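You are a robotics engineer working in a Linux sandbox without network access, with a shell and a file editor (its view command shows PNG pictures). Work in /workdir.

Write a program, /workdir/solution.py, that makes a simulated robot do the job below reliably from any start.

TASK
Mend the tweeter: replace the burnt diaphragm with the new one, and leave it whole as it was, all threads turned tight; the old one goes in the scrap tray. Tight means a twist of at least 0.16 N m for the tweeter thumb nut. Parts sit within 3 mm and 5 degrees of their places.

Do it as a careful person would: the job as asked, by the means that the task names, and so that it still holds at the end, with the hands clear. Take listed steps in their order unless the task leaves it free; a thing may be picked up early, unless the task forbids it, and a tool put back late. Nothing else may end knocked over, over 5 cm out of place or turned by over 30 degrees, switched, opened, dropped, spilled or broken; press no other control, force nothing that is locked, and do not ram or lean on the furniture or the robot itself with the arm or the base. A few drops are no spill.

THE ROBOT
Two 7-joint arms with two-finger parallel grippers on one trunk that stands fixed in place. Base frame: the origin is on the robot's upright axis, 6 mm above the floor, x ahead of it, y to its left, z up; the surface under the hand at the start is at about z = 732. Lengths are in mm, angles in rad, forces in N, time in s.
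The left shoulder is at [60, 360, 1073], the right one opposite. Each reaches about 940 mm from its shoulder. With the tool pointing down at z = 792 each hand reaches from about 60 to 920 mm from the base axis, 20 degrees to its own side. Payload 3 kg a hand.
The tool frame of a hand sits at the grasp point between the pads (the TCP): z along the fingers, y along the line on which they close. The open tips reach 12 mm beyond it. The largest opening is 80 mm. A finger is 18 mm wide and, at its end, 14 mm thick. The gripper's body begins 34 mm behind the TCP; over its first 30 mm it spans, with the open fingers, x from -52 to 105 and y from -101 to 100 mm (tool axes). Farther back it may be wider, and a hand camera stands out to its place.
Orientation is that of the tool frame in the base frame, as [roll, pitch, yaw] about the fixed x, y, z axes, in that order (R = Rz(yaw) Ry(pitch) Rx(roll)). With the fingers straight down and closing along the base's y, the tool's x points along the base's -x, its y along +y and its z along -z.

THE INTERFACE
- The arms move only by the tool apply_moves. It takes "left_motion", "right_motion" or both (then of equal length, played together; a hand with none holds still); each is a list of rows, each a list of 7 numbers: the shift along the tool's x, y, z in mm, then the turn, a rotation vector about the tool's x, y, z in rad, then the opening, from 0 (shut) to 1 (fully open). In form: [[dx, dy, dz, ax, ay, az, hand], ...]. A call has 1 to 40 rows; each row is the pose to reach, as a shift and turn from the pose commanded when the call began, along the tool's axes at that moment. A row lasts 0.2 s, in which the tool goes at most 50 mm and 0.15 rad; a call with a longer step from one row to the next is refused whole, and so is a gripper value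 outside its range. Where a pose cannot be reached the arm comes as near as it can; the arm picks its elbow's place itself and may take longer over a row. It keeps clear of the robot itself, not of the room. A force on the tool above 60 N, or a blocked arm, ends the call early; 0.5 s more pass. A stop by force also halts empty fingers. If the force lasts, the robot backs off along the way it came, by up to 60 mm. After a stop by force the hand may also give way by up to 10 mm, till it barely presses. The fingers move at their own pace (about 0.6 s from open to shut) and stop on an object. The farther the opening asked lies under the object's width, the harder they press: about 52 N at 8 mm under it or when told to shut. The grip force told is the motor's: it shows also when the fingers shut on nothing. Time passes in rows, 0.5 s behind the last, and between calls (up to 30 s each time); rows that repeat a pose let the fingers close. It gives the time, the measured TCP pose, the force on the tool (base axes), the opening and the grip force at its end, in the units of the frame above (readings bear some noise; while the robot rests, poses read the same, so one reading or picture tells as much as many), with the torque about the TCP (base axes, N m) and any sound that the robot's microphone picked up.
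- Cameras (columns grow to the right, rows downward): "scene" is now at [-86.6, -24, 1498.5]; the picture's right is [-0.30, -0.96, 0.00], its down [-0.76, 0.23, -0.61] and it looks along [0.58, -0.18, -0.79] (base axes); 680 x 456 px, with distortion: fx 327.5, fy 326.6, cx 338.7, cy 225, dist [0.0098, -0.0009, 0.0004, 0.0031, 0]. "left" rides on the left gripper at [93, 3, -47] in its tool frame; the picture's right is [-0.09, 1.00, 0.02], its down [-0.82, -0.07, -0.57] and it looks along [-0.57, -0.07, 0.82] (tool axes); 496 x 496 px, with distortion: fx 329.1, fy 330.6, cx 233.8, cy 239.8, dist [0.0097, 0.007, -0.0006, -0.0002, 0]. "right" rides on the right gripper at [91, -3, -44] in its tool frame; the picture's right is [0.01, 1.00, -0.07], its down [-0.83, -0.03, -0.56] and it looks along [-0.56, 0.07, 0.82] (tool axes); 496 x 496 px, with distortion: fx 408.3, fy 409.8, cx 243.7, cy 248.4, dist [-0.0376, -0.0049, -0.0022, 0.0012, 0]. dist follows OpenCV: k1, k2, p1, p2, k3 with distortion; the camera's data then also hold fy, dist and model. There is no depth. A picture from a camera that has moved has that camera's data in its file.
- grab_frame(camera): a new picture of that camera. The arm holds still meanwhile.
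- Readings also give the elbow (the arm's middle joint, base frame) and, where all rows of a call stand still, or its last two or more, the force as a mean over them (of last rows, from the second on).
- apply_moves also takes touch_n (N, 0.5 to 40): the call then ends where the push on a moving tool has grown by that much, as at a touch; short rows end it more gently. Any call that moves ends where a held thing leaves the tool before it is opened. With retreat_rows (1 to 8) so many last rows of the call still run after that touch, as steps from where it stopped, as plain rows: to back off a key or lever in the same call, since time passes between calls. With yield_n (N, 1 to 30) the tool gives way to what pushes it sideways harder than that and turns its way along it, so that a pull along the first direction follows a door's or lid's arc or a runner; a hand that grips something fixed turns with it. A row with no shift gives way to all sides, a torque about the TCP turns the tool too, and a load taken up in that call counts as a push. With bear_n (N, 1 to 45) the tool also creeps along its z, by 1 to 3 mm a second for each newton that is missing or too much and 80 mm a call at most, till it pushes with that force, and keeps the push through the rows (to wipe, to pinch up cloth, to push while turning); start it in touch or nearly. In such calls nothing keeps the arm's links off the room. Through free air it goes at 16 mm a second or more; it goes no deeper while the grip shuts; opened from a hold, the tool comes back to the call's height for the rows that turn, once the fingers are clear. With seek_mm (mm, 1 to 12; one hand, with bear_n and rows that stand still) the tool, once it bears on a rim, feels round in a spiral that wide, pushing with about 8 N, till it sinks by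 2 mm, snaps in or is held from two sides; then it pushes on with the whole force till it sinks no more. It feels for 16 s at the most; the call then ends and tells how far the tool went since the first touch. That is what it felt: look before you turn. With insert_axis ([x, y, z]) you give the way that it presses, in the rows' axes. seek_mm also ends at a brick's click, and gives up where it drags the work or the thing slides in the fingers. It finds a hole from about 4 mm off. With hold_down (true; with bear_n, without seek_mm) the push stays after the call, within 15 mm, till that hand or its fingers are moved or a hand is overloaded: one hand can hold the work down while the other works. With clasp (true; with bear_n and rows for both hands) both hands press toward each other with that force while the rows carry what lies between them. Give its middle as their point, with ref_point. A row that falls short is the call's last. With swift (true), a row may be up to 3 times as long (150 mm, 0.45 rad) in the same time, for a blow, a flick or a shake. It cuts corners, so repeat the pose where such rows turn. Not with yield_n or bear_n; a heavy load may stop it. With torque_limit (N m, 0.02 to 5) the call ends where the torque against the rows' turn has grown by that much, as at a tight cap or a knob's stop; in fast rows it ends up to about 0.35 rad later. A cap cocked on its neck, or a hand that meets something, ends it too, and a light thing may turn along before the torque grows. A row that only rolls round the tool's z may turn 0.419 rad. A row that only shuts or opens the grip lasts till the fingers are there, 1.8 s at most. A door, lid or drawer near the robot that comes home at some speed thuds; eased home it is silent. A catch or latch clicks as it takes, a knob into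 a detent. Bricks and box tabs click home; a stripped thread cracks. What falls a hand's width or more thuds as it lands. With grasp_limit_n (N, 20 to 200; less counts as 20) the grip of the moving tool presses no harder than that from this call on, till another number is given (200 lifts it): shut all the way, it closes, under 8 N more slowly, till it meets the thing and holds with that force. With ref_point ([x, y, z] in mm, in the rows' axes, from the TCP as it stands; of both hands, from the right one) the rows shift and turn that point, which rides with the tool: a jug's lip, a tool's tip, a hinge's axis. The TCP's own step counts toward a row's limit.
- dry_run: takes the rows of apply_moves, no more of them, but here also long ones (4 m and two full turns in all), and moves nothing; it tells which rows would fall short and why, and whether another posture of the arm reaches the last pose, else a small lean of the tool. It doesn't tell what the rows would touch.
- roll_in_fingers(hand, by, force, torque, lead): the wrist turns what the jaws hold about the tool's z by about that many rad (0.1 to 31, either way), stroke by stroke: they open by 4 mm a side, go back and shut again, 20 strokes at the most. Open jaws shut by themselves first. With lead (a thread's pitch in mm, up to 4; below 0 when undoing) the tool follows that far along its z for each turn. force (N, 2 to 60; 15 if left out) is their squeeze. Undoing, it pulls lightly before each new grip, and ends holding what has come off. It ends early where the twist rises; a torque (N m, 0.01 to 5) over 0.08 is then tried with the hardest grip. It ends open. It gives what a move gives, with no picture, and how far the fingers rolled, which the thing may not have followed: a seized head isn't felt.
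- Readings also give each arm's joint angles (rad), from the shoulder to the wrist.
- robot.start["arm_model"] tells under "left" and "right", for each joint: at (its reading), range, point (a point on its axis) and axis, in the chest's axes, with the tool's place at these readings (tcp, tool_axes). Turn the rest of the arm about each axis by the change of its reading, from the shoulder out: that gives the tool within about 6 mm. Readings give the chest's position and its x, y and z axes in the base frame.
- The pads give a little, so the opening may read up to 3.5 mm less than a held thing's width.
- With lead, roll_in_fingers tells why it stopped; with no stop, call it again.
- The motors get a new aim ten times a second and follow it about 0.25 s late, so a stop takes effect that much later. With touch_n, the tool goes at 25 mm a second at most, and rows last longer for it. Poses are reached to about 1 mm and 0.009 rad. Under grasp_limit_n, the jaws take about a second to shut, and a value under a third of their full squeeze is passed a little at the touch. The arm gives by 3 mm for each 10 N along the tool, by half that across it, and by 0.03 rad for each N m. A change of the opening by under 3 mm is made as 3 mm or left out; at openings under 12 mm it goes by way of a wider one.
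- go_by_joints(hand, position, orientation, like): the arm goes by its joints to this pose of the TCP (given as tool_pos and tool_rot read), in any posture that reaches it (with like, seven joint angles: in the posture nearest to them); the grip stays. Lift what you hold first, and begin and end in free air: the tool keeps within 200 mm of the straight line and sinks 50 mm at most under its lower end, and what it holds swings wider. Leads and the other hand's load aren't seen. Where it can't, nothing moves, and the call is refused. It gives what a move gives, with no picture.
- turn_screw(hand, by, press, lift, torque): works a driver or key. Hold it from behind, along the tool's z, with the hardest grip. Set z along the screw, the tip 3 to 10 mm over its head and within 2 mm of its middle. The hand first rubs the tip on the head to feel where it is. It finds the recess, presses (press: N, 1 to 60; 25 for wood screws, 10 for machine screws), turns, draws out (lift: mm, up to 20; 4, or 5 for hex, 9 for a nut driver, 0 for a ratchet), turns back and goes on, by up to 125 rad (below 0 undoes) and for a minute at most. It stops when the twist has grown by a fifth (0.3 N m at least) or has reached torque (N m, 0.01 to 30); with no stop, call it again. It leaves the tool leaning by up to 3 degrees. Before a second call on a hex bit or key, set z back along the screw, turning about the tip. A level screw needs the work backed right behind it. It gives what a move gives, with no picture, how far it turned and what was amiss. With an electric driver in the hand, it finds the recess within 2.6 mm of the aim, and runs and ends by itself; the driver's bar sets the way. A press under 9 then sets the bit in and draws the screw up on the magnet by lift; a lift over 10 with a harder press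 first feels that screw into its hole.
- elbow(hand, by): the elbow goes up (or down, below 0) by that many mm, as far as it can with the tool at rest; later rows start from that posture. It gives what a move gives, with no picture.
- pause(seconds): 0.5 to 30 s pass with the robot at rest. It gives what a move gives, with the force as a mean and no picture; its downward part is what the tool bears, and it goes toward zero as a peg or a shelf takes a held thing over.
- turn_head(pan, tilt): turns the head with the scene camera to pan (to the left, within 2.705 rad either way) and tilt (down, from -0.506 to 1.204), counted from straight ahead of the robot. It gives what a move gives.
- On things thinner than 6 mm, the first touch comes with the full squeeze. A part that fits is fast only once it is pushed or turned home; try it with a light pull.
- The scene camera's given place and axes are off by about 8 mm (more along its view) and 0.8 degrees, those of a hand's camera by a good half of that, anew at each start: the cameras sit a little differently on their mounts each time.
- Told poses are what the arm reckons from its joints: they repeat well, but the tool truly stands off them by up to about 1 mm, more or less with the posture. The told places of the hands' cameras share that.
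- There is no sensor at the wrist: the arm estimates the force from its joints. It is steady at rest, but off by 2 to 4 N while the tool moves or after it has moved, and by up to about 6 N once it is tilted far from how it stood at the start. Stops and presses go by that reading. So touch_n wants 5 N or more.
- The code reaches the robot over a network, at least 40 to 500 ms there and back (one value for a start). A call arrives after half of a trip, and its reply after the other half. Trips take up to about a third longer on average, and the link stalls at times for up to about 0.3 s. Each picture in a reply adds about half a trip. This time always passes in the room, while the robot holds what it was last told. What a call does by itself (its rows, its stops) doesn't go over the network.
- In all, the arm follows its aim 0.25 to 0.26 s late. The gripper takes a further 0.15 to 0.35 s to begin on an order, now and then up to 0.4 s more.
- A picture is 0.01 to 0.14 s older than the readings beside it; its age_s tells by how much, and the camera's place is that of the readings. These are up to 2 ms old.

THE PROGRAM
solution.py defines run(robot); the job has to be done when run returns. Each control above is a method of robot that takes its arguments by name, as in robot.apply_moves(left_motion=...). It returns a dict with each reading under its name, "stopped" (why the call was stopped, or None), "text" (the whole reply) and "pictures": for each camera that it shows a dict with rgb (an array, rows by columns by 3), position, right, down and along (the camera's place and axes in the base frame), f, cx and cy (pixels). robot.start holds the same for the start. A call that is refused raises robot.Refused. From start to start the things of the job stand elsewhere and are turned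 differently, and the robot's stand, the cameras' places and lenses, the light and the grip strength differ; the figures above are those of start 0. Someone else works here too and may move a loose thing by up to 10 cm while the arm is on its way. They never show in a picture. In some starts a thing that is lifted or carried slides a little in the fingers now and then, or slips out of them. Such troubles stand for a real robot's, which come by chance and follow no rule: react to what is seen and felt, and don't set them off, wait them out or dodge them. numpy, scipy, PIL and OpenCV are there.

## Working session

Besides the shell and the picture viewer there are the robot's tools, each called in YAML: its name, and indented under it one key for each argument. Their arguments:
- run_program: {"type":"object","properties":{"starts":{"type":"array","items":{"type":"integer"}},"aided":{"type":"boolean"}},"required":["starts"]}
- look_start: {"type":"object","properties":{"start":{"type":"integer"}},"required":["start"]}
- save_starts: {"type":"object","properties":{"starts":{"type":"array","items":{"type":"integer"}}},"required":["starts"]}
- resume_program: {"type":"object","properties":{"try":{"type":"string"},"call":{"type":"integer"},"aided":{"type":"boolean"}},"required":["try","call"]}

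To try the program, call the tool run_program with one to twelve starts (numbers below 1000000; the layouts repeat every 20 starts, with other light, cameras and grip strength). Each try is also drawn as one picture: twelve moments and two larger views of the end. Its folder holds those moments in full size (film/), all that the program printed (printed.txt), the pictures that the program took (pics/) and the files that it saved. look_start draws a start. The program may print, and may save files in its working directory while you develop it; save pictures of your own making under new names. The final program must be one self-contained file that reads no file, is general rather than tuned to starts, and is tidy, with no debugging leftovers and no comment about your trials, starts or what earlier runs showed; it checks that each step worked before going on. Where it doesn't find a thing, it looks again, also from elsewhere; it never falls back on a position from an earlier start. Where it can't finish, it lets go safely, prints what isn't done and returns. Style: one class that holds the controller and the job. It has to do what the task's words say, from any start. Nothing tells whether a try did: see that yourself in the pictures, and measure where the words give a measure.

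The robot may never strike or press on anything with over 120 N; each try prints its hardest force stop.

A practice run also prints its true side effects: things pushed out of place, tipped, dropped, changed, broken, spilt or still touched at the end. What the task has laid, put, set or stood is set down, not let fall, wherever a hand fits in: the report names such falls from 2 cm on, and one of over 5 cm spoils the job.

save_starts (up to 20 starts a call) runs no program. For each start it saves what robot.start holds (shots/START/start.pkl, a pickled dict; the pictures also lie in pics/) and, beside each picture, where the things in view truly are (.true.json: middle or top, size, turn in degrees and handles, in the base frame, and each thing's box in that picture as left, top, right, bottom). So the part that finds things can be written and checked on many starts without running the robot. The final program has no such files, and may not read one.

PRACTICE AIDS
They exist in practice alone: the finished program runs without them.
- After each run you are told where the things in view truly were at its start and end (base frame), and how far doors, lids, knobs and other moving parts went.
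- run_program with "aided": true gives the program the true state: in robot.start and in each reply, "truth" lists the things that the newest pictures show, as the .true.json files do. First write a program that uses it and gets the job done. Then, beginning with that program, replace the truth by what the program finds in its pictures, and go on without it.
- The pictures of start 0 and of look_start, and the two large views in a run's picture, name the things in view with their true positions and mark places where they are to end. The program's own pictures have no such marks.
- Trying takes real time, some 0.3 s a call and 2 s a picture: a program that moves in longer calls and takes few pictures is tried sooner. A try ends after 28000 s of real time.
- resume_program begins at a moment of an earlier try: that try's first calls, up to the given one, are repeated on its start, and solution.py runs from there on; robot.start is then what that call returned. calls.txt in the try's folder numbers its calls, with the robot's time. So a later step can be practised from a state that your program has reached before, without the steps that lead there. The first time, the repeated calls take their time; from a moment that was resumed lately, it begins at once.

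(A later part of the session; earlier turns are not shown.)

```bash
cd /workdir && ls . src dev && wc -l src/* && cat src/e_job.py
```

```text
.:
__pycache__
dev
pics
runs
shots
solution.py
src
src_v1
start0

dev:
aided1.py
base.py
cal.pkl
ed.py
g1.py
geo.py
lib.py
lint.py
mk.sh
mont.py
res.py
seg.sh
show.py
sl.sh
sum.py
t1.py
t2.py
t3.py
t4.py
t5.py
t6.py
t7.py
t8.py
t9.py
tt.py
tw.py
walk.py
x1.py
x2.py
x3.py
x_inj.py
x_res.py
z_dev.py
zs.py

src:
a_head.py
b_shapes.py
c_vision.py
d_map.py
e_job.py
   17 src/a_head.py
   38 src/b_shapes.py
  315 src/c_vision.py
   82 src/d_map.py
  830 src/e_job.py
 1282 total


# ---------------------------------------------------------------------------- the hand
# The "hand" frame is the tool frame turned upright: z up when the fingers point down, y along the
# line on which they close, x away from the camera.
DOWN = np.diag([-1.0, 1.0, -1.0, 1.0])
SHOULDER = np.array([60.0, -360.0])
PALM = np.vstack([lattice(np.linspace(-45, 52, 13), np.linspace(-101, 101, 25), [34]),
                  lattice(np.linspace(-110, -45, 9), np.linspace(-25, 25, 7), [28]),
                  lattice([52], np.linspace(-101, 101, 13), np.linspace(50, 110, 5)),
                  lattice([75], np.linspace(-60, 60, 5), np.linspace(130, 280, 6))])


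def fingertips(opening):
    return lattice(np.linspace(-9, 9, 5), np.linspace(-1, 1, 21) * (opening / 2 + 16), [-12])


def lowest(hand, points):
    return carried(hand, points)[:, 2].min()


def azimuth(at):
    x, y = at[:2, 3] - SHOULDER
    return np.arctan2(y, x)


def easy_yaw(at, yaw=None, period=2 * np.pi):
    """The yaw in the middle of the wrist's range at a place, or the nearest to it that is whole periods from yaw."""
    middle = azimuth(at) + 0.7
    return middle if yaw is None else middle + wrapped(yaw - middle, period)


def wrist_strain(hand):
    """About how far the last joint is from the middle of its range; leaning sideways turns it too."""
    lean_left = hand[:2, 2] @ [-np.sin(azimuth(hand)), np.cos(azimuth(hand))]
    return abs(wrapped(heading(hand) - easy_yaw(hand)) - 1.6 * lean_left)


# ---------------------------------------------------------------------------- the controller and the job
TRAVEL = 125.0      # height of the empty hand over the plate, for moving about and looking
CARRY = 70.0        # height of a carried part's foot over the plate
STROKE = 1.6        # how far the fingers can turn a nut and stay clear of the cover's neck
UNDO, DO_UP = 1, -1
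TIGHT = 0.2         # N m; the job's 0.16 and a margin for the reading's error
TOUCH = 8           # N
PRESSES = 10, 14    # how far the arm is sent down on a gripped nut: at first, and once the tweeter has turned along


class Setback(Exception):
    """A step did not go as it should and has to be taken up again."""


class TweeterRepair:
    """Moves the right hand, keeps track of where the parts are, and does the job step by step."""

    def __init__(self, robot):
        self.robot = robot
        self.opening = 80.0                     # asked of the fingers
        self.press = PRESSES[0]
        self.lens = np.zeros(7)                 # errors of the hand camera
        self.scale, self.bench = 1.1, 735.0     # first guesses, till they are measured
        self.mat = None                         # the cells of the work mat
        self.magnet = self.home = None          # pose of the magnet's plate: now, and as it was found
        self.seen = None                        # the latest measurement of the tweeter
        self.fitted = {}                        # parts on the magnet, with their poses on it
        self.loose = {}                         # other things, with their poses
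        self.dropped = {}                       # parts that fell, with the places over which they did
        self.misses = []                        # grasps that did not work
        self.held = None                        # the part in the fingers
        self.note(robot.start)

    # ------------------------------------------------------------------------ moving
    def note(self, reply):
        """Take over the readings of a reply, and notice when the held part is gone."""
        self.hand = pose(*reply["right_tool_pos"], *reply["right_tool_rot"][::-1]) @ DOWN
        self.gap, self.joints = reply["right_finger_gap"], reply["right_joint angles"]
        self.twist = reply["right_moment"][2]
        if self.held and (self.gap < self.held.gap - 5 or "left the tool" in (reply["stopped"] or "")):
            name, self.held = self.held.name, None
            self.dropped[name] = self.hand[:2, 3]
            raise Setback(f"the {name} slipped from the fingers")

    def play(self, poses, openings=None, **options):
        """One call through poses that count from the hand's present one.  Tells whether a touch ended it."""
        openings = openings or [self.opening] * len(poses)
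        tools = [DOWN @ at @ DOWN for at in poses]
        rows = [[*at[:3, 3], *Rotation.from_matrix(at[:3, :3]).as_rotvec(), min(opening / 80, 1)]
                for at, opening in zip(tools, openings)]
        reply = self.robot.apply_moves(right_motion=np.array(rows).tolist(), **options)
        self.opening = openings[-1]
        self.note(reply)
        if reply["stopped"] and not {"touch_n", "seek_mm"} & set(options):
            raise Setback(f"the arm was {reply['stopped']}")
        return bool(reply["stopped"])

    def move(self, goal, step=30.0, **options):
        """Take the hand to a pose in a straight line, by so many mm a row.  Tells whether a touch stopped it."""
        ends = []
        for at in (self.hand, goal):
            roll, pitch, yaw = Rotation.from_matrix(at[:3, :3]).as_euler("xyz")
            ends.append(np.array([*at[:3, 3], easy_yaw(at, yaw), pitch, roll]))
        way = ends[1] - ends[0]
        count = int(max(norm(way[:3]) / step, np.abs(way[3:]).sum() / 0.14)) + 1
        path = [pose(*numbers) for numbers in np.linspace(*ends, count + 1)]
        rows = 5 if step > 10 else 40
        for first in range(0, count, rows):
            start, *rest = path[first:first + rows + 1]
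            if step > 10:
                self.tuck_elbow(start, rest[-1])
            if self.play([inv(start) @ at for at in rest], **options):
                return True
        return False

    def tuck_elbow(self, at, toward):
        """Left to itself the elbow wanders outward, where a wall may be: in free air, bring it back in."""
        first, second, _, fourth, _, sixth, seventh = self.joints
        stretch = norm(toward[:2, 3] - SHOULDER) - 0.55 * (toward[2, 3] - 900)
        wanted = max(azimuth(toward), 0) * ramp(stretch, 400, 550)
        if abs(first - wanted) > 0.3 and at[2, 3] > self.aloft(at)[2, 3] - 8 and tilt(at) < 0.3:
            with suppress(self.robot.Refused):
                self.note(self.robot.go_by_joints(
                    hand="right", position=at[:3, 3].tolist(),
                    orientation=Rotation.from_matrix((at @ DOWN)[:3, :3]).as_euler("xyz").tolist(),
                    like=[float(angle) for angle in (wanted, second, azimuth(at) - wanted, fourth, 0, sixth, seventh)]))

    def grip(self, opening, **options):
        self.play([pose()] * 2, [opening] * 2, **options)

    def aloft(self, at):
        """The upright pose at the height for moving about, over this one.  The tray shows only from high up."""
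        low = self.held and self.held.name != "old diaphragm"
        height = CARRY + self.grasp_height(self.held.name) if low else TRAVEL
        return pose(*at[:2, 3], self.bench + PLATE * self.scale + height, heading(at))

    def rise(self):
        climb = self.aloft(self.hand)[2, 3] - self.hand[2, 3]
        if climb > 5:
            self.move(pose(z=climb) @ self.hand, 20)

    def travel(self, over):
        self.rise()
        self.move(self.aloft(over))

    def sink(self, goal, short):
        """Take on the goal's lean up in the air, then go down till so many mm over it."""
        self.move(pose(z=self.aloft(goal)[2, 3] - goal[2, 3]) @ goal)
        self.move(pose(z=short) @ goal, 20)

    def feel_down(self, goal, beyond):
        """Lower the hand slowly till something is touched; gives how far over the goal it then is."""
        self.move(pose(z=-beyond) @ goal, 0.7, touch_n=TOUCH)
        return self.hand[2, 3] - goal[2, 3]

    def let_go(self):
        self.held = None
        if self.opening == 0:
            self.grip(self.gap + 9)

    # ------------------------------------------------------------------------ room on the bench
    def things(self, without=None):
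        return [(name, at) for name, at in [*placed(self.fitted, self.magnet), *self.loose.items()] if name != without]

    def heights(self, without):
        """A map of how high things stand over the bench.  Behind and beside the mat a slope is assumed."""
        columns = self.mat.any(axis=0)
        behind_front = np.maximum.accumulate(self.mat | ~columns, axis=0)
        heights = 1.7 * CELL * ndimage.distance_transform_edt(~self.mat) * behind_front
        open_side = ~np.maximum.accumulate(columns[::-1])[::-1]
        heights[:, open_side] = np.minimum(heights[:, open_side] / 3, 60)
        for name, at in self.things(without):
            if name == "tray":
                out = np.abs((CELLS - at[:2, 3]) @ at[:2, :2]).max(axis=-1)
                heights = np.where(out < TRAY_HALF, np.where(out < TRAY_HALF - 12, TRAY_FLOOR, TRAY_RIM), heights)
                continue
            for corners in bodies(name, at, self.scale):
                middle = corners.mean(axis=0)
                covered = away_from(middle) < norm((corners - middle)[:, :2], axis=1).max() + 1
                heights = np.maximum(heights, covered * (corners[:, 2].max() - self.bench))
        return heights

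    def roomiest(self, hands, costs, opening, name):
        """Of these poses of the hand at a part, the one that keeps best clear of other things, at a low cost."""
        points = np.array([carried(hand, np.vstack([PALM, fingertips(opening)])) for hand in hands])
        cells = np.moveaxis((points[..., :2] - CELLS[0, 0]) / CELL, -1, 0)
        heights, merits = self.heights(name), -np.array(costs, float)
        for margin, weight in ((1, 1.0), (5, 0.15), (9, 0.05)):
            below = ndimage.map_coordinates(ndimage.maximum_filter(heights, margin), cells, order=0, mode="nearest")
            merits += weight * np.where(below > 8, points[..., 2] - self.bench - below, 8).min(axis=1, initial=8)
        return hands[merits.argmax()]

    def parking_merits(self, name):
        """A map of how good a place is for a part: with bare mat all round, and handy."""
        room = CELL * ndimage.distance_transform_edt(self.mat & (self.heights(name) == 0))
        from_front = CELL * np.cumsum(self.mat, axis=0)
        handy = (-0.15 * np.abs(away_from(self.magnet[:3, 3]) - 190) + 0.1 * np.minimum(from_front, 200)
                 - 0.5 * np.maximum(np.abs(away_from(SHOULDER) - 540) - 190, 0)
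                 - 0.5 * np.maximum(SHOULDER[1] + 90 - CELLS[..., 1], 0))
        if name == "cover":
            return np.minimum(room, 100) + handy - 500 * (room < 65)
        if "cover" in self.fitted:
            room = np.minimum(room, away_from(best_cell(np.minimum(room, 100) + handy)) - 55)
        return np.minimum(room, 70) + handy - 500 * (room < 45)

    def parking_pose(self):
        """The hand's pose that puts the held part on a free place, as upright as the bench lets the hand lean."""
        name, leans = self.held.name, []
        for pitch in np.arange(-0.4, 1.21, 0.02):
            hand = pose(pitch=pitch)
            corners = np.vstack(bodies(name, hand @ self.held.pose, self.scale))
            foot = corners[:, 2].min()
            drop = max(foot + 2 - lowest(hand, np.vstack([PALM, fingertips(0)])), 0)
            if drop < 7:
                leans.append((tilt(hand @ self.held.pose) + 0.01 * drop,
                              pose(-corners[:, 0].mean(), 0, self.bench + drop - foot) @ hand))
        hand = min(leans, key=lambda lean: lean[0])[1]
        turns = (0, -0.8, 0.8, 1.6) if tilt(self.held.pose) < 0.4 else (1.2, 0.8, 0.4)
        merits, places = self.parking_merits(name)[::4, ::4].ravel(), CELLS[::4, ::4].reshape(-1, 2)
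        choices = list(product(np.argsort(-merits)[:150], enumerate(turns)))
        return self.roomiest(
            [pose(*places[index], 0, easy_yaw(pose(*places[index])) + turn) @ hand for index, (_, turn) in choices],
            [0.2 * rank - 0.1 * merits[index] for index, (rank, _) in choices], self.width(name) + 14, name)

    # ------------------------------------------------------------------------ seeing
    def snap(self):
        """A view of the hand camera as it is told, without the fingers."""
        view = make_view(self.robot.grab_frame(camera="right")["pictures"]["right"])
        view.clear = masked(corrected(view, self.lens), finger_bodies(self.hand, self.gap)).clear
        return view

    def look(self):
        """A calibrated view past the fingers and past what they hold, which is measured on the way."""
        view = corrected(self.snap(), self.lens)
        if not self.held:
            return view
        self.see_held(view)
        return masked(view, bodies(self.held.name, self.hand @ self.held.pose, 1.03 * self.scale))

    def sweep(self, sideways):
        """Take the hand across the mat, high up, looking ahead or sideways; yields at each place from which to look."""
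        cells = CELLS[self.mat]
        x, y = min(np.percentile(cells[:, 0], 55 if sideways else 30), 660), cells[:, 1].mean()
        self.rise()
        for aside in (-130, 0, 150):
            self.move(pose(x, max(y + aside, SHOULDER[1] + 60), self.bench + 340, 1.5 * sideways, 0.25), 40)
            yield

    def seat(self, name, rise=0.0):
        """Where a part belongs on the magnet."""
        return pose(NUTS[name] * self.scale, 0, EAR * self.scale + rise) if name in NUTS else pose(z=rise)

    def rise_of(self, name):
        return self.fitted[name][2, 3] - self.seat(name)[2, 3]

    def calibrate(self, place):
        """Look at the tweeter from several sides, to learn its pose and scale, the bench and the camera's errors."""
        at, views, seen = pose(*place, self.bench + PLATE * self.scale), [], []
        for yaw, *stand in ((0, -70, 0, 230, 0, 0), (-0.3, -58, 0, 120, 0, -0.4), (0, 25, 45, 135, 0, 0),
                            (0.4, 13, -30, 135, 0, 0.25), (2.6, 0, 30, 125, 0, 0), (1.3, -45, -20, 100, 0, 0)):
            self.move(pose(*at[:3, 3], yaw) @ pose(*stand))
            views.append(self.snap())
            seen.append(whole_tweeter(views[-1], at, 0.2 if seen else np.pi / 2))
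            if not seen[-1]:
                return False
            at = seen[-1][0]
        marks = np.vstack([spokes(4) * 50, [[0, 0, 42]]])
        prior = np.array([*at[:3, 3], heading(at), seen[0][1], *np.zeros(7)])
        spread = np.array([20, 20, 20, 0.2, 0.2, 4, 4, 4, 0.008, 0.008, 0.008, 0.01])

        def misses(values):
            points = carried(pose(*values[:4]), marks * values[4])
< truncated lines 331-586 >
... > self.width(name) + 3:
            self.play([pose(), pose(z=2), pose(z=2), pose(z=2)], [opening, opening, 0, 0])
        if abs(self.gap - self.width(name)) > 4:
            self.loose.pop(name, None)
            raise Setback(f"the fingers did not get hold of the {name}")
        self.misses = []

    def lift(self, name, at):
        """Take up the gripped part, whose pose is at, after noting how it sits in the fingers."""
        within = inv(self.hand) @ at
        within[1, 3] = 0
        view = self.look()
        shifts = np.arange(-4, 4.1, 0.4)[:, None] * [0, 0, 1]
        merits = likeness(view, [(name, self.hand @ within)], self.scale, shifts @ self.hand[:3, :3].T)
        within = pose(*shifts[merits.argmax()]) @ within
        numbers, _ = fit([view], lambda n: ([(name, self.hand @ pose(*n[:4]) @ within)], self.scale + n[4]),
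                         [0, 1, 2, 0.03 * (name == "cover"), 0.02])
        self.held = SimpleNamespace(name=name, gap=self.gap, scale=self.scale + numbers[4],
                                    pose=pose(*numbers[:4]) @ within)
        self.loose.pop(name, None)
        self.fitted.pop(name, None)
        self.move(pose(z=GRASPS[kind_of(name)].entry * self.scale + 3) @ self.hand, 2.5)
        self.rise()

    def take(self, name):
        """Get a part upright into the fingers.  One that has fallen over is first stood up on the mat."""
        for _ in range(5):
            if name in NUTS and name in self.fitted:
                self.unscrew(name)
            elif not self.held:
                self.reach(name)
                self.close_on(name)
                self.lift(name, self.magnet @ self.seen.parts[name] if name in self.fitted else self.loose[name])
            if tilt(self.held.pose) < 0.1:
                return
            self.park()
        raise Setback(f"the {name} cannot be stood up")

    def carrying_to(self, place, yaw):
        """The hand's pose, at about this yaw, that stands the held part upright at a place."""
        return pose(*place, yaw + heading(self.held.pose)) @ inv(self.held.pose)

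    def set_down(self, goal):
        """Lower the held part till it rests, let go, and see how it lies."""
        name = self.held.name
        self.sink(goal, 45)
        if self.move(pose(z=8) @ goal, 3, touch_n=TOUCH) and self.hand[2, 3] > goal[2, 3] + 14:
            raise Setback(f"something is in the way of the {name}")
        short = self.feel_down(goal, min(8, lowest(goal, PALM) - self.bench - 2))
        at = pose(z=short * (short > 3)) @ goal @ self.held.pose
        self.let_go()
        self.rise()
        stands = tilt(at) < 0.1 and tilt(goal) < 0.3 and self.spot(name, self.look(), pose(*at[:3, 3], heading(at)))
        if not stands and not self.inspect(name, at[:2, 3]):
            raise Setback(f"the {name} did not stay where it was put")

    def park(self):
        """Set the held part down on a place of the mat that is seen to be free."""
        for _ in range(5):
            self.travel(self.parking_pose())
            view = self.look()
            goal = self.parking_pose()
            marked = from_above(view, np.maximum.reduce(list(view.paints.values())) * view.clear, self.bench + 10) > 0.7
            marked &= away_from(goal[:2, 3]) < self.width(self.held.name) / 2 + 25
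            if marked.sum() > 3:
                self.mat &= ~marked
            elif apart(goal, self.hand) < 25:
                self.set_down(goal)
                return
        raise Setback(f"there is no free place for the {self.held.name}")

    def take_off(self, name):
        self.take(name)
        self.park()

    def scrap(self, name):
        """Lay a part in the tray, with the fingers along the tray's diagonal."""
        def over_tray():
            tray = self.loose["tray"]
            first = easy_yaw(tray, heading(tray) + np.pi / 4, np.pi / 2)
            return self.roomiest([self.carrying_to(tray[:3, 3] + [0, 0, TRAY_FLOOR], first + turn)
                                  for turn in (0, -np.pi / 2, np.pi / 2)], [0, 1, 1], 0, name)

        self.take(name)
        self.hover("tray", lambda: over_tray() @ pose(x=45))
        self.set_down(over_tray())
        self.spot("tray", self.look(), None)
        if apart(self.loose["tray"], self.loose[name]) > 35:
            raise Setback(f"the {name} is not in the tray")

    def put_on(self, name):
        """Set a part on its seat, or a nut on its stud, feeling for the way in where it does not drop in."""
        def seated():
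            yaw = heading(self.seat_grasp(name, STROKE / 2 * (name in NUTS)))
            goal = self.carrying_to((self.magnet @ self.seat(name))[:3, 3], yaw)
            askew = wrapped(heading(self.magnet) - heading(goal @ self.held.pose), np.pi) if name == "cover" else 0
            return self.magnet @ pose(yaw=askew) @ inv(self.magnet) @ goal

        if name in self.fitted and self.sits_well(name):
            return
        self.take(name)
        entry = GRASPS[kind_of(name)].entry * self.scale
        sunk = entry - 3 if name in NUTS else 1.5
        self.hover("magnet", seated)
        self.sink(seated(), entry + 16)
        self.check_unmoved("magnet")
        if tilt(self.held.pose) > 0.2:
            raise Setback(f"the {name} has swung in the fingers")
        goal = seated()
        self.move(pose(z=entry + 4) @ goal, 3, touch_n=TOUCH)
        short = self.feel_down(goal, 6)
        if short > sunk:
            self.play([pose()] * 3, bear_n=8, seek_mm=3.5)
            short = self.hand[2, 3] - goal[2, 3]
        if short > sunk + 1.5:
            self.park()
            raise Setback(f"the {name} did not go on")
        self.let_go()
        self.fitted[name] = self.seat(name, short if name in NUTS else 0)
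        if name not in NUTS and not self.sits_well(name):
            raise Setback(f"the {name} does not sit as it should")

    def sits_well(self, name):
        self.hover(name, lambda: self.seat_grasp(name))
        return self.seen.shares[name] > 0.6 and apart(self.seen.parts[name], self.seat(name)) < 1.5

    # ------------------------------------------------------------------------ the nuts
    def watch_nut(self, nut):
        """With the nut in the fingers, measure its height on the stud; gives how far the tweeter has turned."""
        seen = self.see_tweeter(self.look(), nut=nut)
        if not seen or abs(self.gap - self.width(nut)) > 4:
            raise Setback(f"the fingers lost the {nut}")
        turned = wrapped(heading(seen.pose) - heading(self.magnet))
        self.magnet, self.fitted[nut] = seen.pose, self.seat(nut, seen.parts[nut][2, 3] - EAR * self.scale)
        return turned

    def strokes(self, nut, sense, count, force):
        """At a nut on its stud: open, turn back, grip and turn, up to three times; with a count of 0, only grip."""
        self.turn_back(20, 0.3)
        if norm(self.hand[:3, 3] - self.seat_grasp(nut)[:3, 3]) > 5 or tilt(self.hand) > 0.025:
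            self.reach(nut, 8, -sense * STROKE / 2)
        start = inv(self.hand) @ self.seat_grasp(nut, -sense * STROKE / 2)
        shift, back = np.clip(start[:3, 3], -4, 4) * [abs(start[0, 3]) > 2, 0, 1], heading(start)
        poses = [pose()] + [pose(*shift, yaw) for yaw in np.linspace(0, back, int(abs(back) / 0.41) + 2)]
        openings = [self.width(nut) + 7] * len(poses)
        ahead = [poses[-1] @ pose(yaw=yaw) for yaw in np.linspace(0, sense * STROKE, 5)]
        rows = max(10 * count - 5, 1)
        poses += ((ahead + ahead[::-1]) * 3)[:rows]
        openings += (([0] * 5 + openings[:1] * 5) * 3)[:rows]
        self.play(poses, openings, grasp_limit_n=force)

    def twist_firmly(self, nut, sense, steps):
        """Turn a nut step by step with a hard grip, pressing down so that the tweeter stays.

        Ends early where the twist grows or the tweeter turns along.  Gives the twist, as the drop of
        the reading when the fingers open, and whether the tweeter turned.
        """
        self.strokes(nut, sense, 0, 45)
        self.play([pose(z=-self.press * share) for share in (0.3, 0.6, 1)])
        idle, turned = max(sense * self.twist, 0), 0.0
        for _ in range(steps):
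            self.play([pose(yaw=sense * STROKE * row / 30) for row in range(1, 6)])
            loaded = self.twist
            turned += sense * self.watch_nut(nut)
            if idle - sense * loaded > 1.25 * TIGHT or turned > 0.06:
                break
        self.play([pose(z=self.press * share) for share in (0.5, 1, 1)], [0, 0, self.width(nut) + 7])
        if turned > 0.06:
            self.press = PRESSES[1]
        return SimpleNamespace(twist=sense * (self.twist - loaded), dragged=turned > 0.06)

    def unscrew(self, nut):
        """Undo a nut till a light pull shows that it is free, and lift it off its stud."""
        if all(self.twist_firmly(nut, UNDO, 2).dragged for _ in range(3)):
            raise Setback(f"the {nut} is stuck")
        for _ in range(18):
            before = self.rise_of(nut)
            self.strokes(nut, UNDO, 3, 40)
            self.watch_nut(nut)
            rise = self.rise_of(nut)
            if rise > 5 and rise - before < 0.45:
                self.play([pose(z=2), pose(z=4)])
                self.watch_nut(nut)
                if self.rise_of(nut) > rise + 2:
                    self.lift(nut, pose(*self.hand[:2, 3], (self.magnet @ self.fitted[nut])[2, 3]))
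                    return
                self.play([pose(z=-2), pose(z=-4)])
                self.fitted[nut] = self.seat(nut, rise)
        raise Setback(f"the {nut} does not come off")

    def screw_on(self, nut):
        """Put a nut on its stud, run it down, and tighten it till the twist is felt in further strokes too."""
        if nut not in self.fitted:
            self.put_on(nut)
        self.strokes(nut, DO_UP, 0, 20)
        self.watch_nut(nut)
        rises = [self.rise_of(nut)]
        while rises[-1] > 1.7:
            if len(rises) > 4 and rises[-1] > rises[-4] - 0.4:
                self.take_off(nut)
                raise Setback(f"the {nut} does not take the thread")
            self.strokes(nut, DO_UP, min(int((rises[-1] - 1.4) / 0.27), 3), 20)
            if DO_UP * self.watch_nut(nut) > 0.08:
                break
            rises.append(self.rise_of(nut))
        for _ in range(14):
            felt = self.twist_firmly(nut, DO_UP, 6)
            if felt.twist > TIGHT or felt.dragged:
                if np.mean([self.twist_firmly(nut, DO_UP, 2).twist for _ in range(2)]) > TIGHT:
                    return
        raise Setback(f"the {nut} does not get tight")

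    def turn_back(self, shift, turn):
        """Where the tweeter has gone along with a nut by more than this, slide it back by its neck."""
        if apart(self.magnet, self.home) > shift or abs(heading(inv(self.home) @ self.magnet)) > turn:
            self.reach("cover")
            self.close_on("cover")
            goal = self.home @ inv(self.magnet) @ self.hand
            self.move(goal, 1.5)
            self.let_go()
            self.magnet = self.home

    # ------------------------------------------------------------------------ the job
    def clear_left_hand(self):
        start = self.robot.start
        way = np.array([400, 380, 1100]) - start["left_tool_pos"]
        way = Rotation.from_euler("xyz", start["left_tool_rot"]).inv().apply(way)
        self.robot.apply_moves(left_motion=[[*(way * share).tolist(), 0, 0, 0, 1]
                                            for share in np.linspace(0, 1, int(norm(way) / 40) + 2)])

    def find_mat(self):
        """Find the work mat with the head camera, turning the head if it does not show."""
        for pan in (-0.3, -0.7, 0.2, -0.3):
            self.mat = bare_mat([make_view(self.robot.grab_frame(camera="scene")["pictures"]["scene"])], self.bench)
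            if self.mat.sum() * CELL ** 2 > 250 ** 2:
                return
            self.robot.turn_head(pan=pan, tilt=1.0)
        raise Setback("the work mat was not found")

    def survey(self):
        """Find the things on the mat, and calibrate the hand camera."""
        for sideways in (False, True):
            views = [self.snap() for _ in self.sweep(sideways)]
            if any(self.calibrate(place) for _, place in self.likely_places(views, "tweeter")[:2]):
                break
        else:
            raise Setback("the tweeter was not found")
        views = [corrected(view, self.lens) for view in views]
        self.mat = bare_mat(views, self.bench)
        for name in ("tray", "new diaphragm"):
            self.spot_anywhere(name, views)
        for name, at in [("magnet", self.magnet), *self.loose.items()]:
            self.mat |= away_from(at[:3, 3]) < (40 if name == "new diaphragm" else 75)
        self.mat = ndimage.binary_fill_holes(self.mat)

    def finish(self):
        """Turn the tweeter back if it went round with a nut, and see that it is whole."""
        self.turn_back(3, 0.06)
        if not self.sits_well("cover") or any(self.seen.shares[nut] < 0.4 or self.rise_of(nut) > 2.5 for nut in NUTS):
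            raise Setback("the tweeter does not look whole")

    def attempt(self, step, *names):
        """Do a step; after a setback take it up again, a few times."""
        for _ in range(6):
            try:
                return step(*names)
            except Setback:
                with suppress(Setback):
                    if not self.held:
                        self.let_go()
                    self.rise()
        return step(*names)

    def withdraw(self):
        """Set down whatever is still held, and take the hand clear."""
        with suppress(Setback, self.robot.Refused):
            if self.held:
                self.park()
        with suppress(Setback, self.robot.Refused):
            if self.held:
                self.move(pose(z=self.bench + 12 - self.hand[2, 3]) @ self.hand, 2, touch_n=TOUCH)
            self.let_go()
            self.rise()
            self.move(pose(z=80) @ self.hand)

    def run(self):
        steps = [("find the mat", self.find_mat), ("find the tweeter", self.survey),
                 *((f"take off the {name}", self.take_off, name) for name in (*NUTS, "cover")),
                 ("scrap the old diaphragm", self.scrap, "old diaphragm"),
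                 *((f"put on the {name}", self.put_on, name) for name in ("new diaphragm", "cover")),
                 *((f"screw the {nut} tight", self.screw_on, nut) for nut in NUTS),
                 ("check the tweeter", self.finish)]
        try:
            self.clear_left_hand()
            while steps:
                self.attempt(*steps[0][1:])
                del steps[0]
            print("The tweeter is mended.")
        except (Setback, self.robot.Refused) as trouble:
            print(f"Gave up, as {trouble}. Not done: {', '.join(step[0] for step in steps)}.")
        self.withdraw()


def run(robot):
    TweeterRepair(robot).run()
```

```bash
cd /workdir && sed -n 240,470p src/e_job.py
```

```text
        cells = CELLS[self.mat]
        x, y = min(np.percentile(cells[:, 0], 55 if sideways else 30), 660), cells[:, 1].mean()
        self.rise()
        for aside in (-130, 0, 150):
            self.move(pose(x, max(y + aside, SHOULDER[1] + 60), self.bench + 340, 1.5 * sideways, 0.25), 40)
            yield

    def seat(self, name, rise=0.0):
        """Where a part belongs on the magnet."""
        return pose(NUTS[name] * self.scale, 0, EAR * self.scale + rise) if name in NUTS else pose(z=rise)

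    def rise_of(self, name):
        return self.fitted[name][2, 3] - self.seat(name)[2, 3]

    def calibrate(self, place):
        """Look at the tweeter from several sides, to learn its pose and scale, the bench and the camera's errors."""
        at, views, seen = pose(*place, self.bench + PLATE * self.scale), [], []
        for yaw, *stand in ((0, -70, 0, 230, 0, 0), (-0.3, -58, 0, 120, 0, -0.4), (0, 25, 45, 135, 0, 0),
                            (0.4, 13, -30, 135, 0, 0.25), (2.6, 0, 30, 125, 0, 0), (1.3, -45, -20, 100, 0, 0)):
            self.move(pose(*at[:3, 3], yaw) @ pose(*stand))
            views.append(self.snap())
            seen.append(whole_tweeter(views[-1], at, 0.2 if seen else np.pi / 2))
            if not seen[-1]:
                return False
            at = seen[-1][0]
        marks = np.vstack([spokes(4) * 50, [[0, 0, 42]]])
        prior = np.array([*at[:3, 3], heading(at), seen[0][1], *np.zeros(7)])
        spread = np.array([20, 20, 20, 0.2, 0.2, 4, 4, 4, 0.008, 0.008, 0.008, 0.01])

        def misses(values):
            points = carried(pose(*values[:4]), marks * values[4])
            pixels = np.array([project(corrected(view, values[5:]), points) for view in views])
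            return np.concatenate([(pixels - goals).ravel(), (values - prior) / spread])

        numbers = prior
        for _ in range(2):
            better = [corrected(view, numbers[5:]) for view in views]
            if numbers is not prior:
                seen = [whole_tweeter(view, pose(*numbers[:4]), 0) for view in better]
            if not all(seen):
                return False
            goals = [project(view, carried(at, marks * scale)) for view, (at, scale) in zip(better, seen)]
            numbers = least_squares(misses, numbers, x_scale=spread).x
        if misses(numbers).std() > 1.5:
            return False
        self.magnet = self.home = pose(*numbers[:4])
        self.scale, self.lens, self.bench = numbers[4], numbers[5:], numbers[2] - PLATE * numbers[4]
        self.fitted = {name: self.seat(name) for name in ("magnet", "old diaphragm", "cover", *NUTS)}
        return True

    def see_tweeter(self, view, guess=None, nut=None):
        """Measure the magnet and the parts on it.  From the place at a nut, that nut's height is searched for.

        Gives the magnet's pose, the parts' poses on it and the shares of their edges that show, or None.
        """
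        guess, parts = self.magnet if guess is None else guess, dict(self.fitted)
        if nut:
            stud = self.seat(nut)
            guess = search(view, dict(placed(parts, inv(stud))), guess @ stud, self.scale, 0, 1.0)[0] @ inv(stud)
        at, _ = search(view, parts, guess, self.scale, 30)
        at, _ = search(view, parts, at, self.scale, 1.5, min(0.3 + apart(at, self.magnet) / 10, 0.3 if nut else np.pi))
        if nut:
            rises = np.arange(-1, 18, 0.4)
            merits = likeness(view, [(nut, at @ self.seat(nut))], self.scale, rises[:, None] * [0, 0, 1])
            parts[nut] = self.seat(nut, rises[merits.argmax()])
        slack = {"magnet": [0, 0, 0], "cover": [0.3, 0.3, 0], "diaphragm": [1, 1, 0], "nut": [0.1, 0.1, 1]}
        spread = np.concatenate([[2, 2, 1, 0.03, 0.005, 0.005] if nut else [2, 2, 0, 0.03, 0, 0],
                                 *(slack[kind_of(name)] for name in parts)])

        def shifted(numbers):
            return {name: parts[name] @ pose(*shift) for name, shift in zip(parts, numbers[6:].reshape(-1, 3))}

        numbers, shares = fit([view], lambda n: (placed(shifted(n), at @ pose(*n[:6])), self.scale), spread)
        shares = dict(zip(parts, shares))
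        if shares["magnet"] + shares.get("cover", shares["magnet"]) < 1.1:
            return None
        at = at @ pose(*numbers[:6])
        return SimpleNamespace(pose=pose(*at[:2, 3], guess[2, 3], heading(at)), parts=shifted(numbers), shares=shares)

    def in_the_way(self, name):
        return [(other, at) for other, at in self.things(name) if other != "tray"]

    def see_loose(self, view, name, guess):
        """The pose of a loose thing that lies as the guess does and near it, or None."""
        if name == "tray":
            return tray_in(view, self.bench)
        level, others = pose(*guess[:3, 3]), self.in_the_way(name)
        parts = {name: inv(level) @ guess}
        level, _ = search(view, parts, level, self.scale, 27, np.pi / 2 if name == "cover" else 0)
        numbers, shares = fit([view], lambda n: (placed(parts, level @ pose(*n)), self.scale),
                              [2, 2, 0, 0.05 * (name == "cover")], others)
        scene = placed(parts, level @ pose(*numbers))
        if shares[0] < (0.72 if name in NUTS else 0.6) or painted_share(view, scene + others, 0, self.scale)[0] < 0.25:
            return None
        return scene[0][1]

    def see_held(self, view):
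        """Follow the held part where it has slid or swung between the pads."""
        held, pads = self.held, self.hand @ pose(roll=np.pi / 2)
        parts = {held.name: pose(roll=-np.pi / 2) @ held.pose}
        for reach, swing in ((12, 0.5), (4.5, 0.12)):
            pads, _ = search(view, parts, pads, held.scale, reach, swing)
        numbers, shares = fit([view], lambda n: (placed(parts, pads @ pose(*n)), held.scale),
                              [2, 2, 0.3, 0.05, 0.03 * (held.name == "cover"), 0])
        now = inv(self.hand) @ pads @ pose(*numbers) @ parts[held.name]
        change = inv(held.pose) @ now
        if shares[0] > 0.55 and (norm(change[:3, 3]) > 0.8 or tilt(change) > 0.03 or abs(heading(change)) > 0.015):
            held.pose = now

    def without_lookalikes(self, view, name):
        """The view without the other things that have this one's colour."""
        kinds = (kind_of(name), "tray") if name in NUTS else (kind_of(name),)
        return masked(view, [1.1 * corners - 0.1 * corners.mean(axis=0) for other, at in self.things(name)
                             if kind_of(other) in kinds for corners in bodies(other, at, self.scale)])

    def likely_places(self, views, name):
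        """Where the views show a thing's colour (the magnet's edges), as (view, place), the likeliest first."""
        bulk, found = BULKS[kind_of(name)], []
        for view in views:
            edges = ramp(norm(view.grain, axis=-1), 0.05, 0.3)
            paint = {**view.paints, "tweeter": view.paints["cover"], "magnet": edges}[kind_of(name)]
            chart = from_above(view, paint * view.clear, self.bench + bulk.middle * self.scale)
            found += [(merit, view, place) for merit, place in blobs(chart, bulk.radius * self.scale, self.mat)]
        return [(view, place) for _, view, place in sorted(found, key=lambda entry: -entry[0])]

    def spot(self, name, view, guess):
        """Note where a loose thing or the magnet is, if the view shows it near the guess."""
        if name == "magnet":
            seen = self.see_tweeter(view, guess)
            if seen:
                if apart(seen.pose, self.magnet) > 20:      # not the hand's doing, so that is its place now
                    self.home = seen.pose
                self.magnet, self.seen = seen.pose, seen
                self.fitted.update({nut: self.seat(nut, seen.parts[nut][2, 3] - EAR * self.scale)
                                    for nut in NUTS if seen.shares.get(nut, 0) > 0.5})
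            return bool(seen)
        at = self.see_loose(view, name, guess)
        twins = [there for other, there in self.things(name) if kind_of(other) == kind_of(name)]
        if at is None or any(apart(at, there) < 12 for there in twins):
            return False
        self.loose[name] = at
        return True

    def spot_anywhere(self, name, views):
        level = pose(z=self.magnet[2, 3], yaw=heading(self.magnet)) if name == "magnet" else pose(z=self.bench)
        return any(self.spot(name, view, pose(*place) @ level) for view, place in self.likely_places(views, name))

    def inspect(self, name, place):
        """Look round a place from three sides for a part that may lie in any way, and note its pose."""
        inland = CELL * ndimage.distance_transform_edt(self.mat) > 45
        over, views = pose(*best_cell(1000 * inland - away_from(place))), []
        self.rise()
        self.opening = 80.0
        for turn in (-1.2, 0.0, 1.2):
            self.move(self.aloft(over @ pose(yaw=easy_yaw(over) + turn)) @ pose(x=-15, z=45))
            views.append(self.look())
        others, steps = self.in_the_way(name), np.arange(-9, 10, 3.0)
        plain = [self.without_lookalikes(view, name) for view in views]
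        regions = [middle + lattice(steps, steps, steps - 4)
                   for middle in lumps(plain, name, [*place, self.bench], self.scale, others, self.mat)]
        if name in NUTS and "tray" in self.loose and apart(self.loose["tray"], pose(*place)) < 60:
            steps = np.arange(-45, 46, 3.0)     # there a nut does not show by its colour
            regions.append(carried(self.loose["tray"], lattice(steps, steps, TRAY_FLOOR + np.array([9, 13, 17]))))
        trials = (locate(views, name, region, self.scale, others) for region in regions)
        at = next((at for at in trials if at is not None), None)
        if at is None:
            return False
        if kind_of(name) == "diaphragm":
            top, bright = shiny_side(views, at, self.scale)
            if bright and name == "old diaphragm":
                return False
            if top != bright if name == "new diaphragm" else at[2, 2] < 0:
                at = at @ pose(z=2 * BULKS["diaphragm"].middle * self.scale, pitch=np.pi)
        self.loose[name] = at
        return True

    def hunt(self, name):
        """Search for a thing: where it fell, if it did, and then all over the mat, from two sides."""
        self.loose.pop(name, None)
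        if name in self.dropped and self.inspect(name, self.dropped.pop(name)):
            return
        for sideways in (False, True):
            views = [self.without_lookalikes(self.look(), name) for _ in self.sweep(sideways)]
            if name in ("magnet", "tray"):
                if self.spot_anywhere(name, views):
                    return
                continue
            places = []
            for _, place in self.likely_places(views, name):
                if len(places) < 3 and all(norm(place - other) > 50 for other in places):
                    places.append(place)
            if name in NUTS and "tray" in self.loose:
                places.insert(1, self.loose["tray"][:2, 3])
            if any(self.inspect(name, place) for place in places):
                return
        raise Setback(f"the {name} is nowhere to be seen")

    def hover(self, name, aim):
        """Bring the hand over the pose aim(), which follows from where a thing is, and measure that thing afresh.

        Tells whether it shows from there; a part that was just inspected from three sides need not.
        """
        name = "magnet" if name in self.fitted else name
        found = name == "magnet" or name in self.loose
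        for _ in range(4):
            hunted = not found
            if hunted:
                self.hunt(name)
            self.travel(aim())
            found = self.spot(name, self.look(), self.loose.get(name, self.magnet))
            if found and apart(aim(), self.hand) < 10 or hunted and name not in ("magnet", "tray"):
                return found
        raise Setback(f"the {name} could not be measured")

    def check_unmoved(self, name):
        """A last look from close by, before the hand goes in."""
        if name in self.fitted:
            seen = self.see_tweeter(self.look())
            before, now = self.magnet, seen.pose if seen else None
        else:
            before, now = self.loose[name], self.see_loose(self.look(), name, self.loose[name])
        if now is None or apart(before, now) > 3.5:
            self.loose.pop(name, None)
            raise Setback(f"the {name} is no longer where it was")

    # ------------------------------------------------------------------------ taking and putting
    def width(self, name):
        return 2 * SHAPES[kind_of(name)][-1].radius * self.scale

    def grasp_height(self, name):
        return SHAPES[kind_of(name)][-1].high * self.scale + GRASPS[kind_of(name)].over
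```

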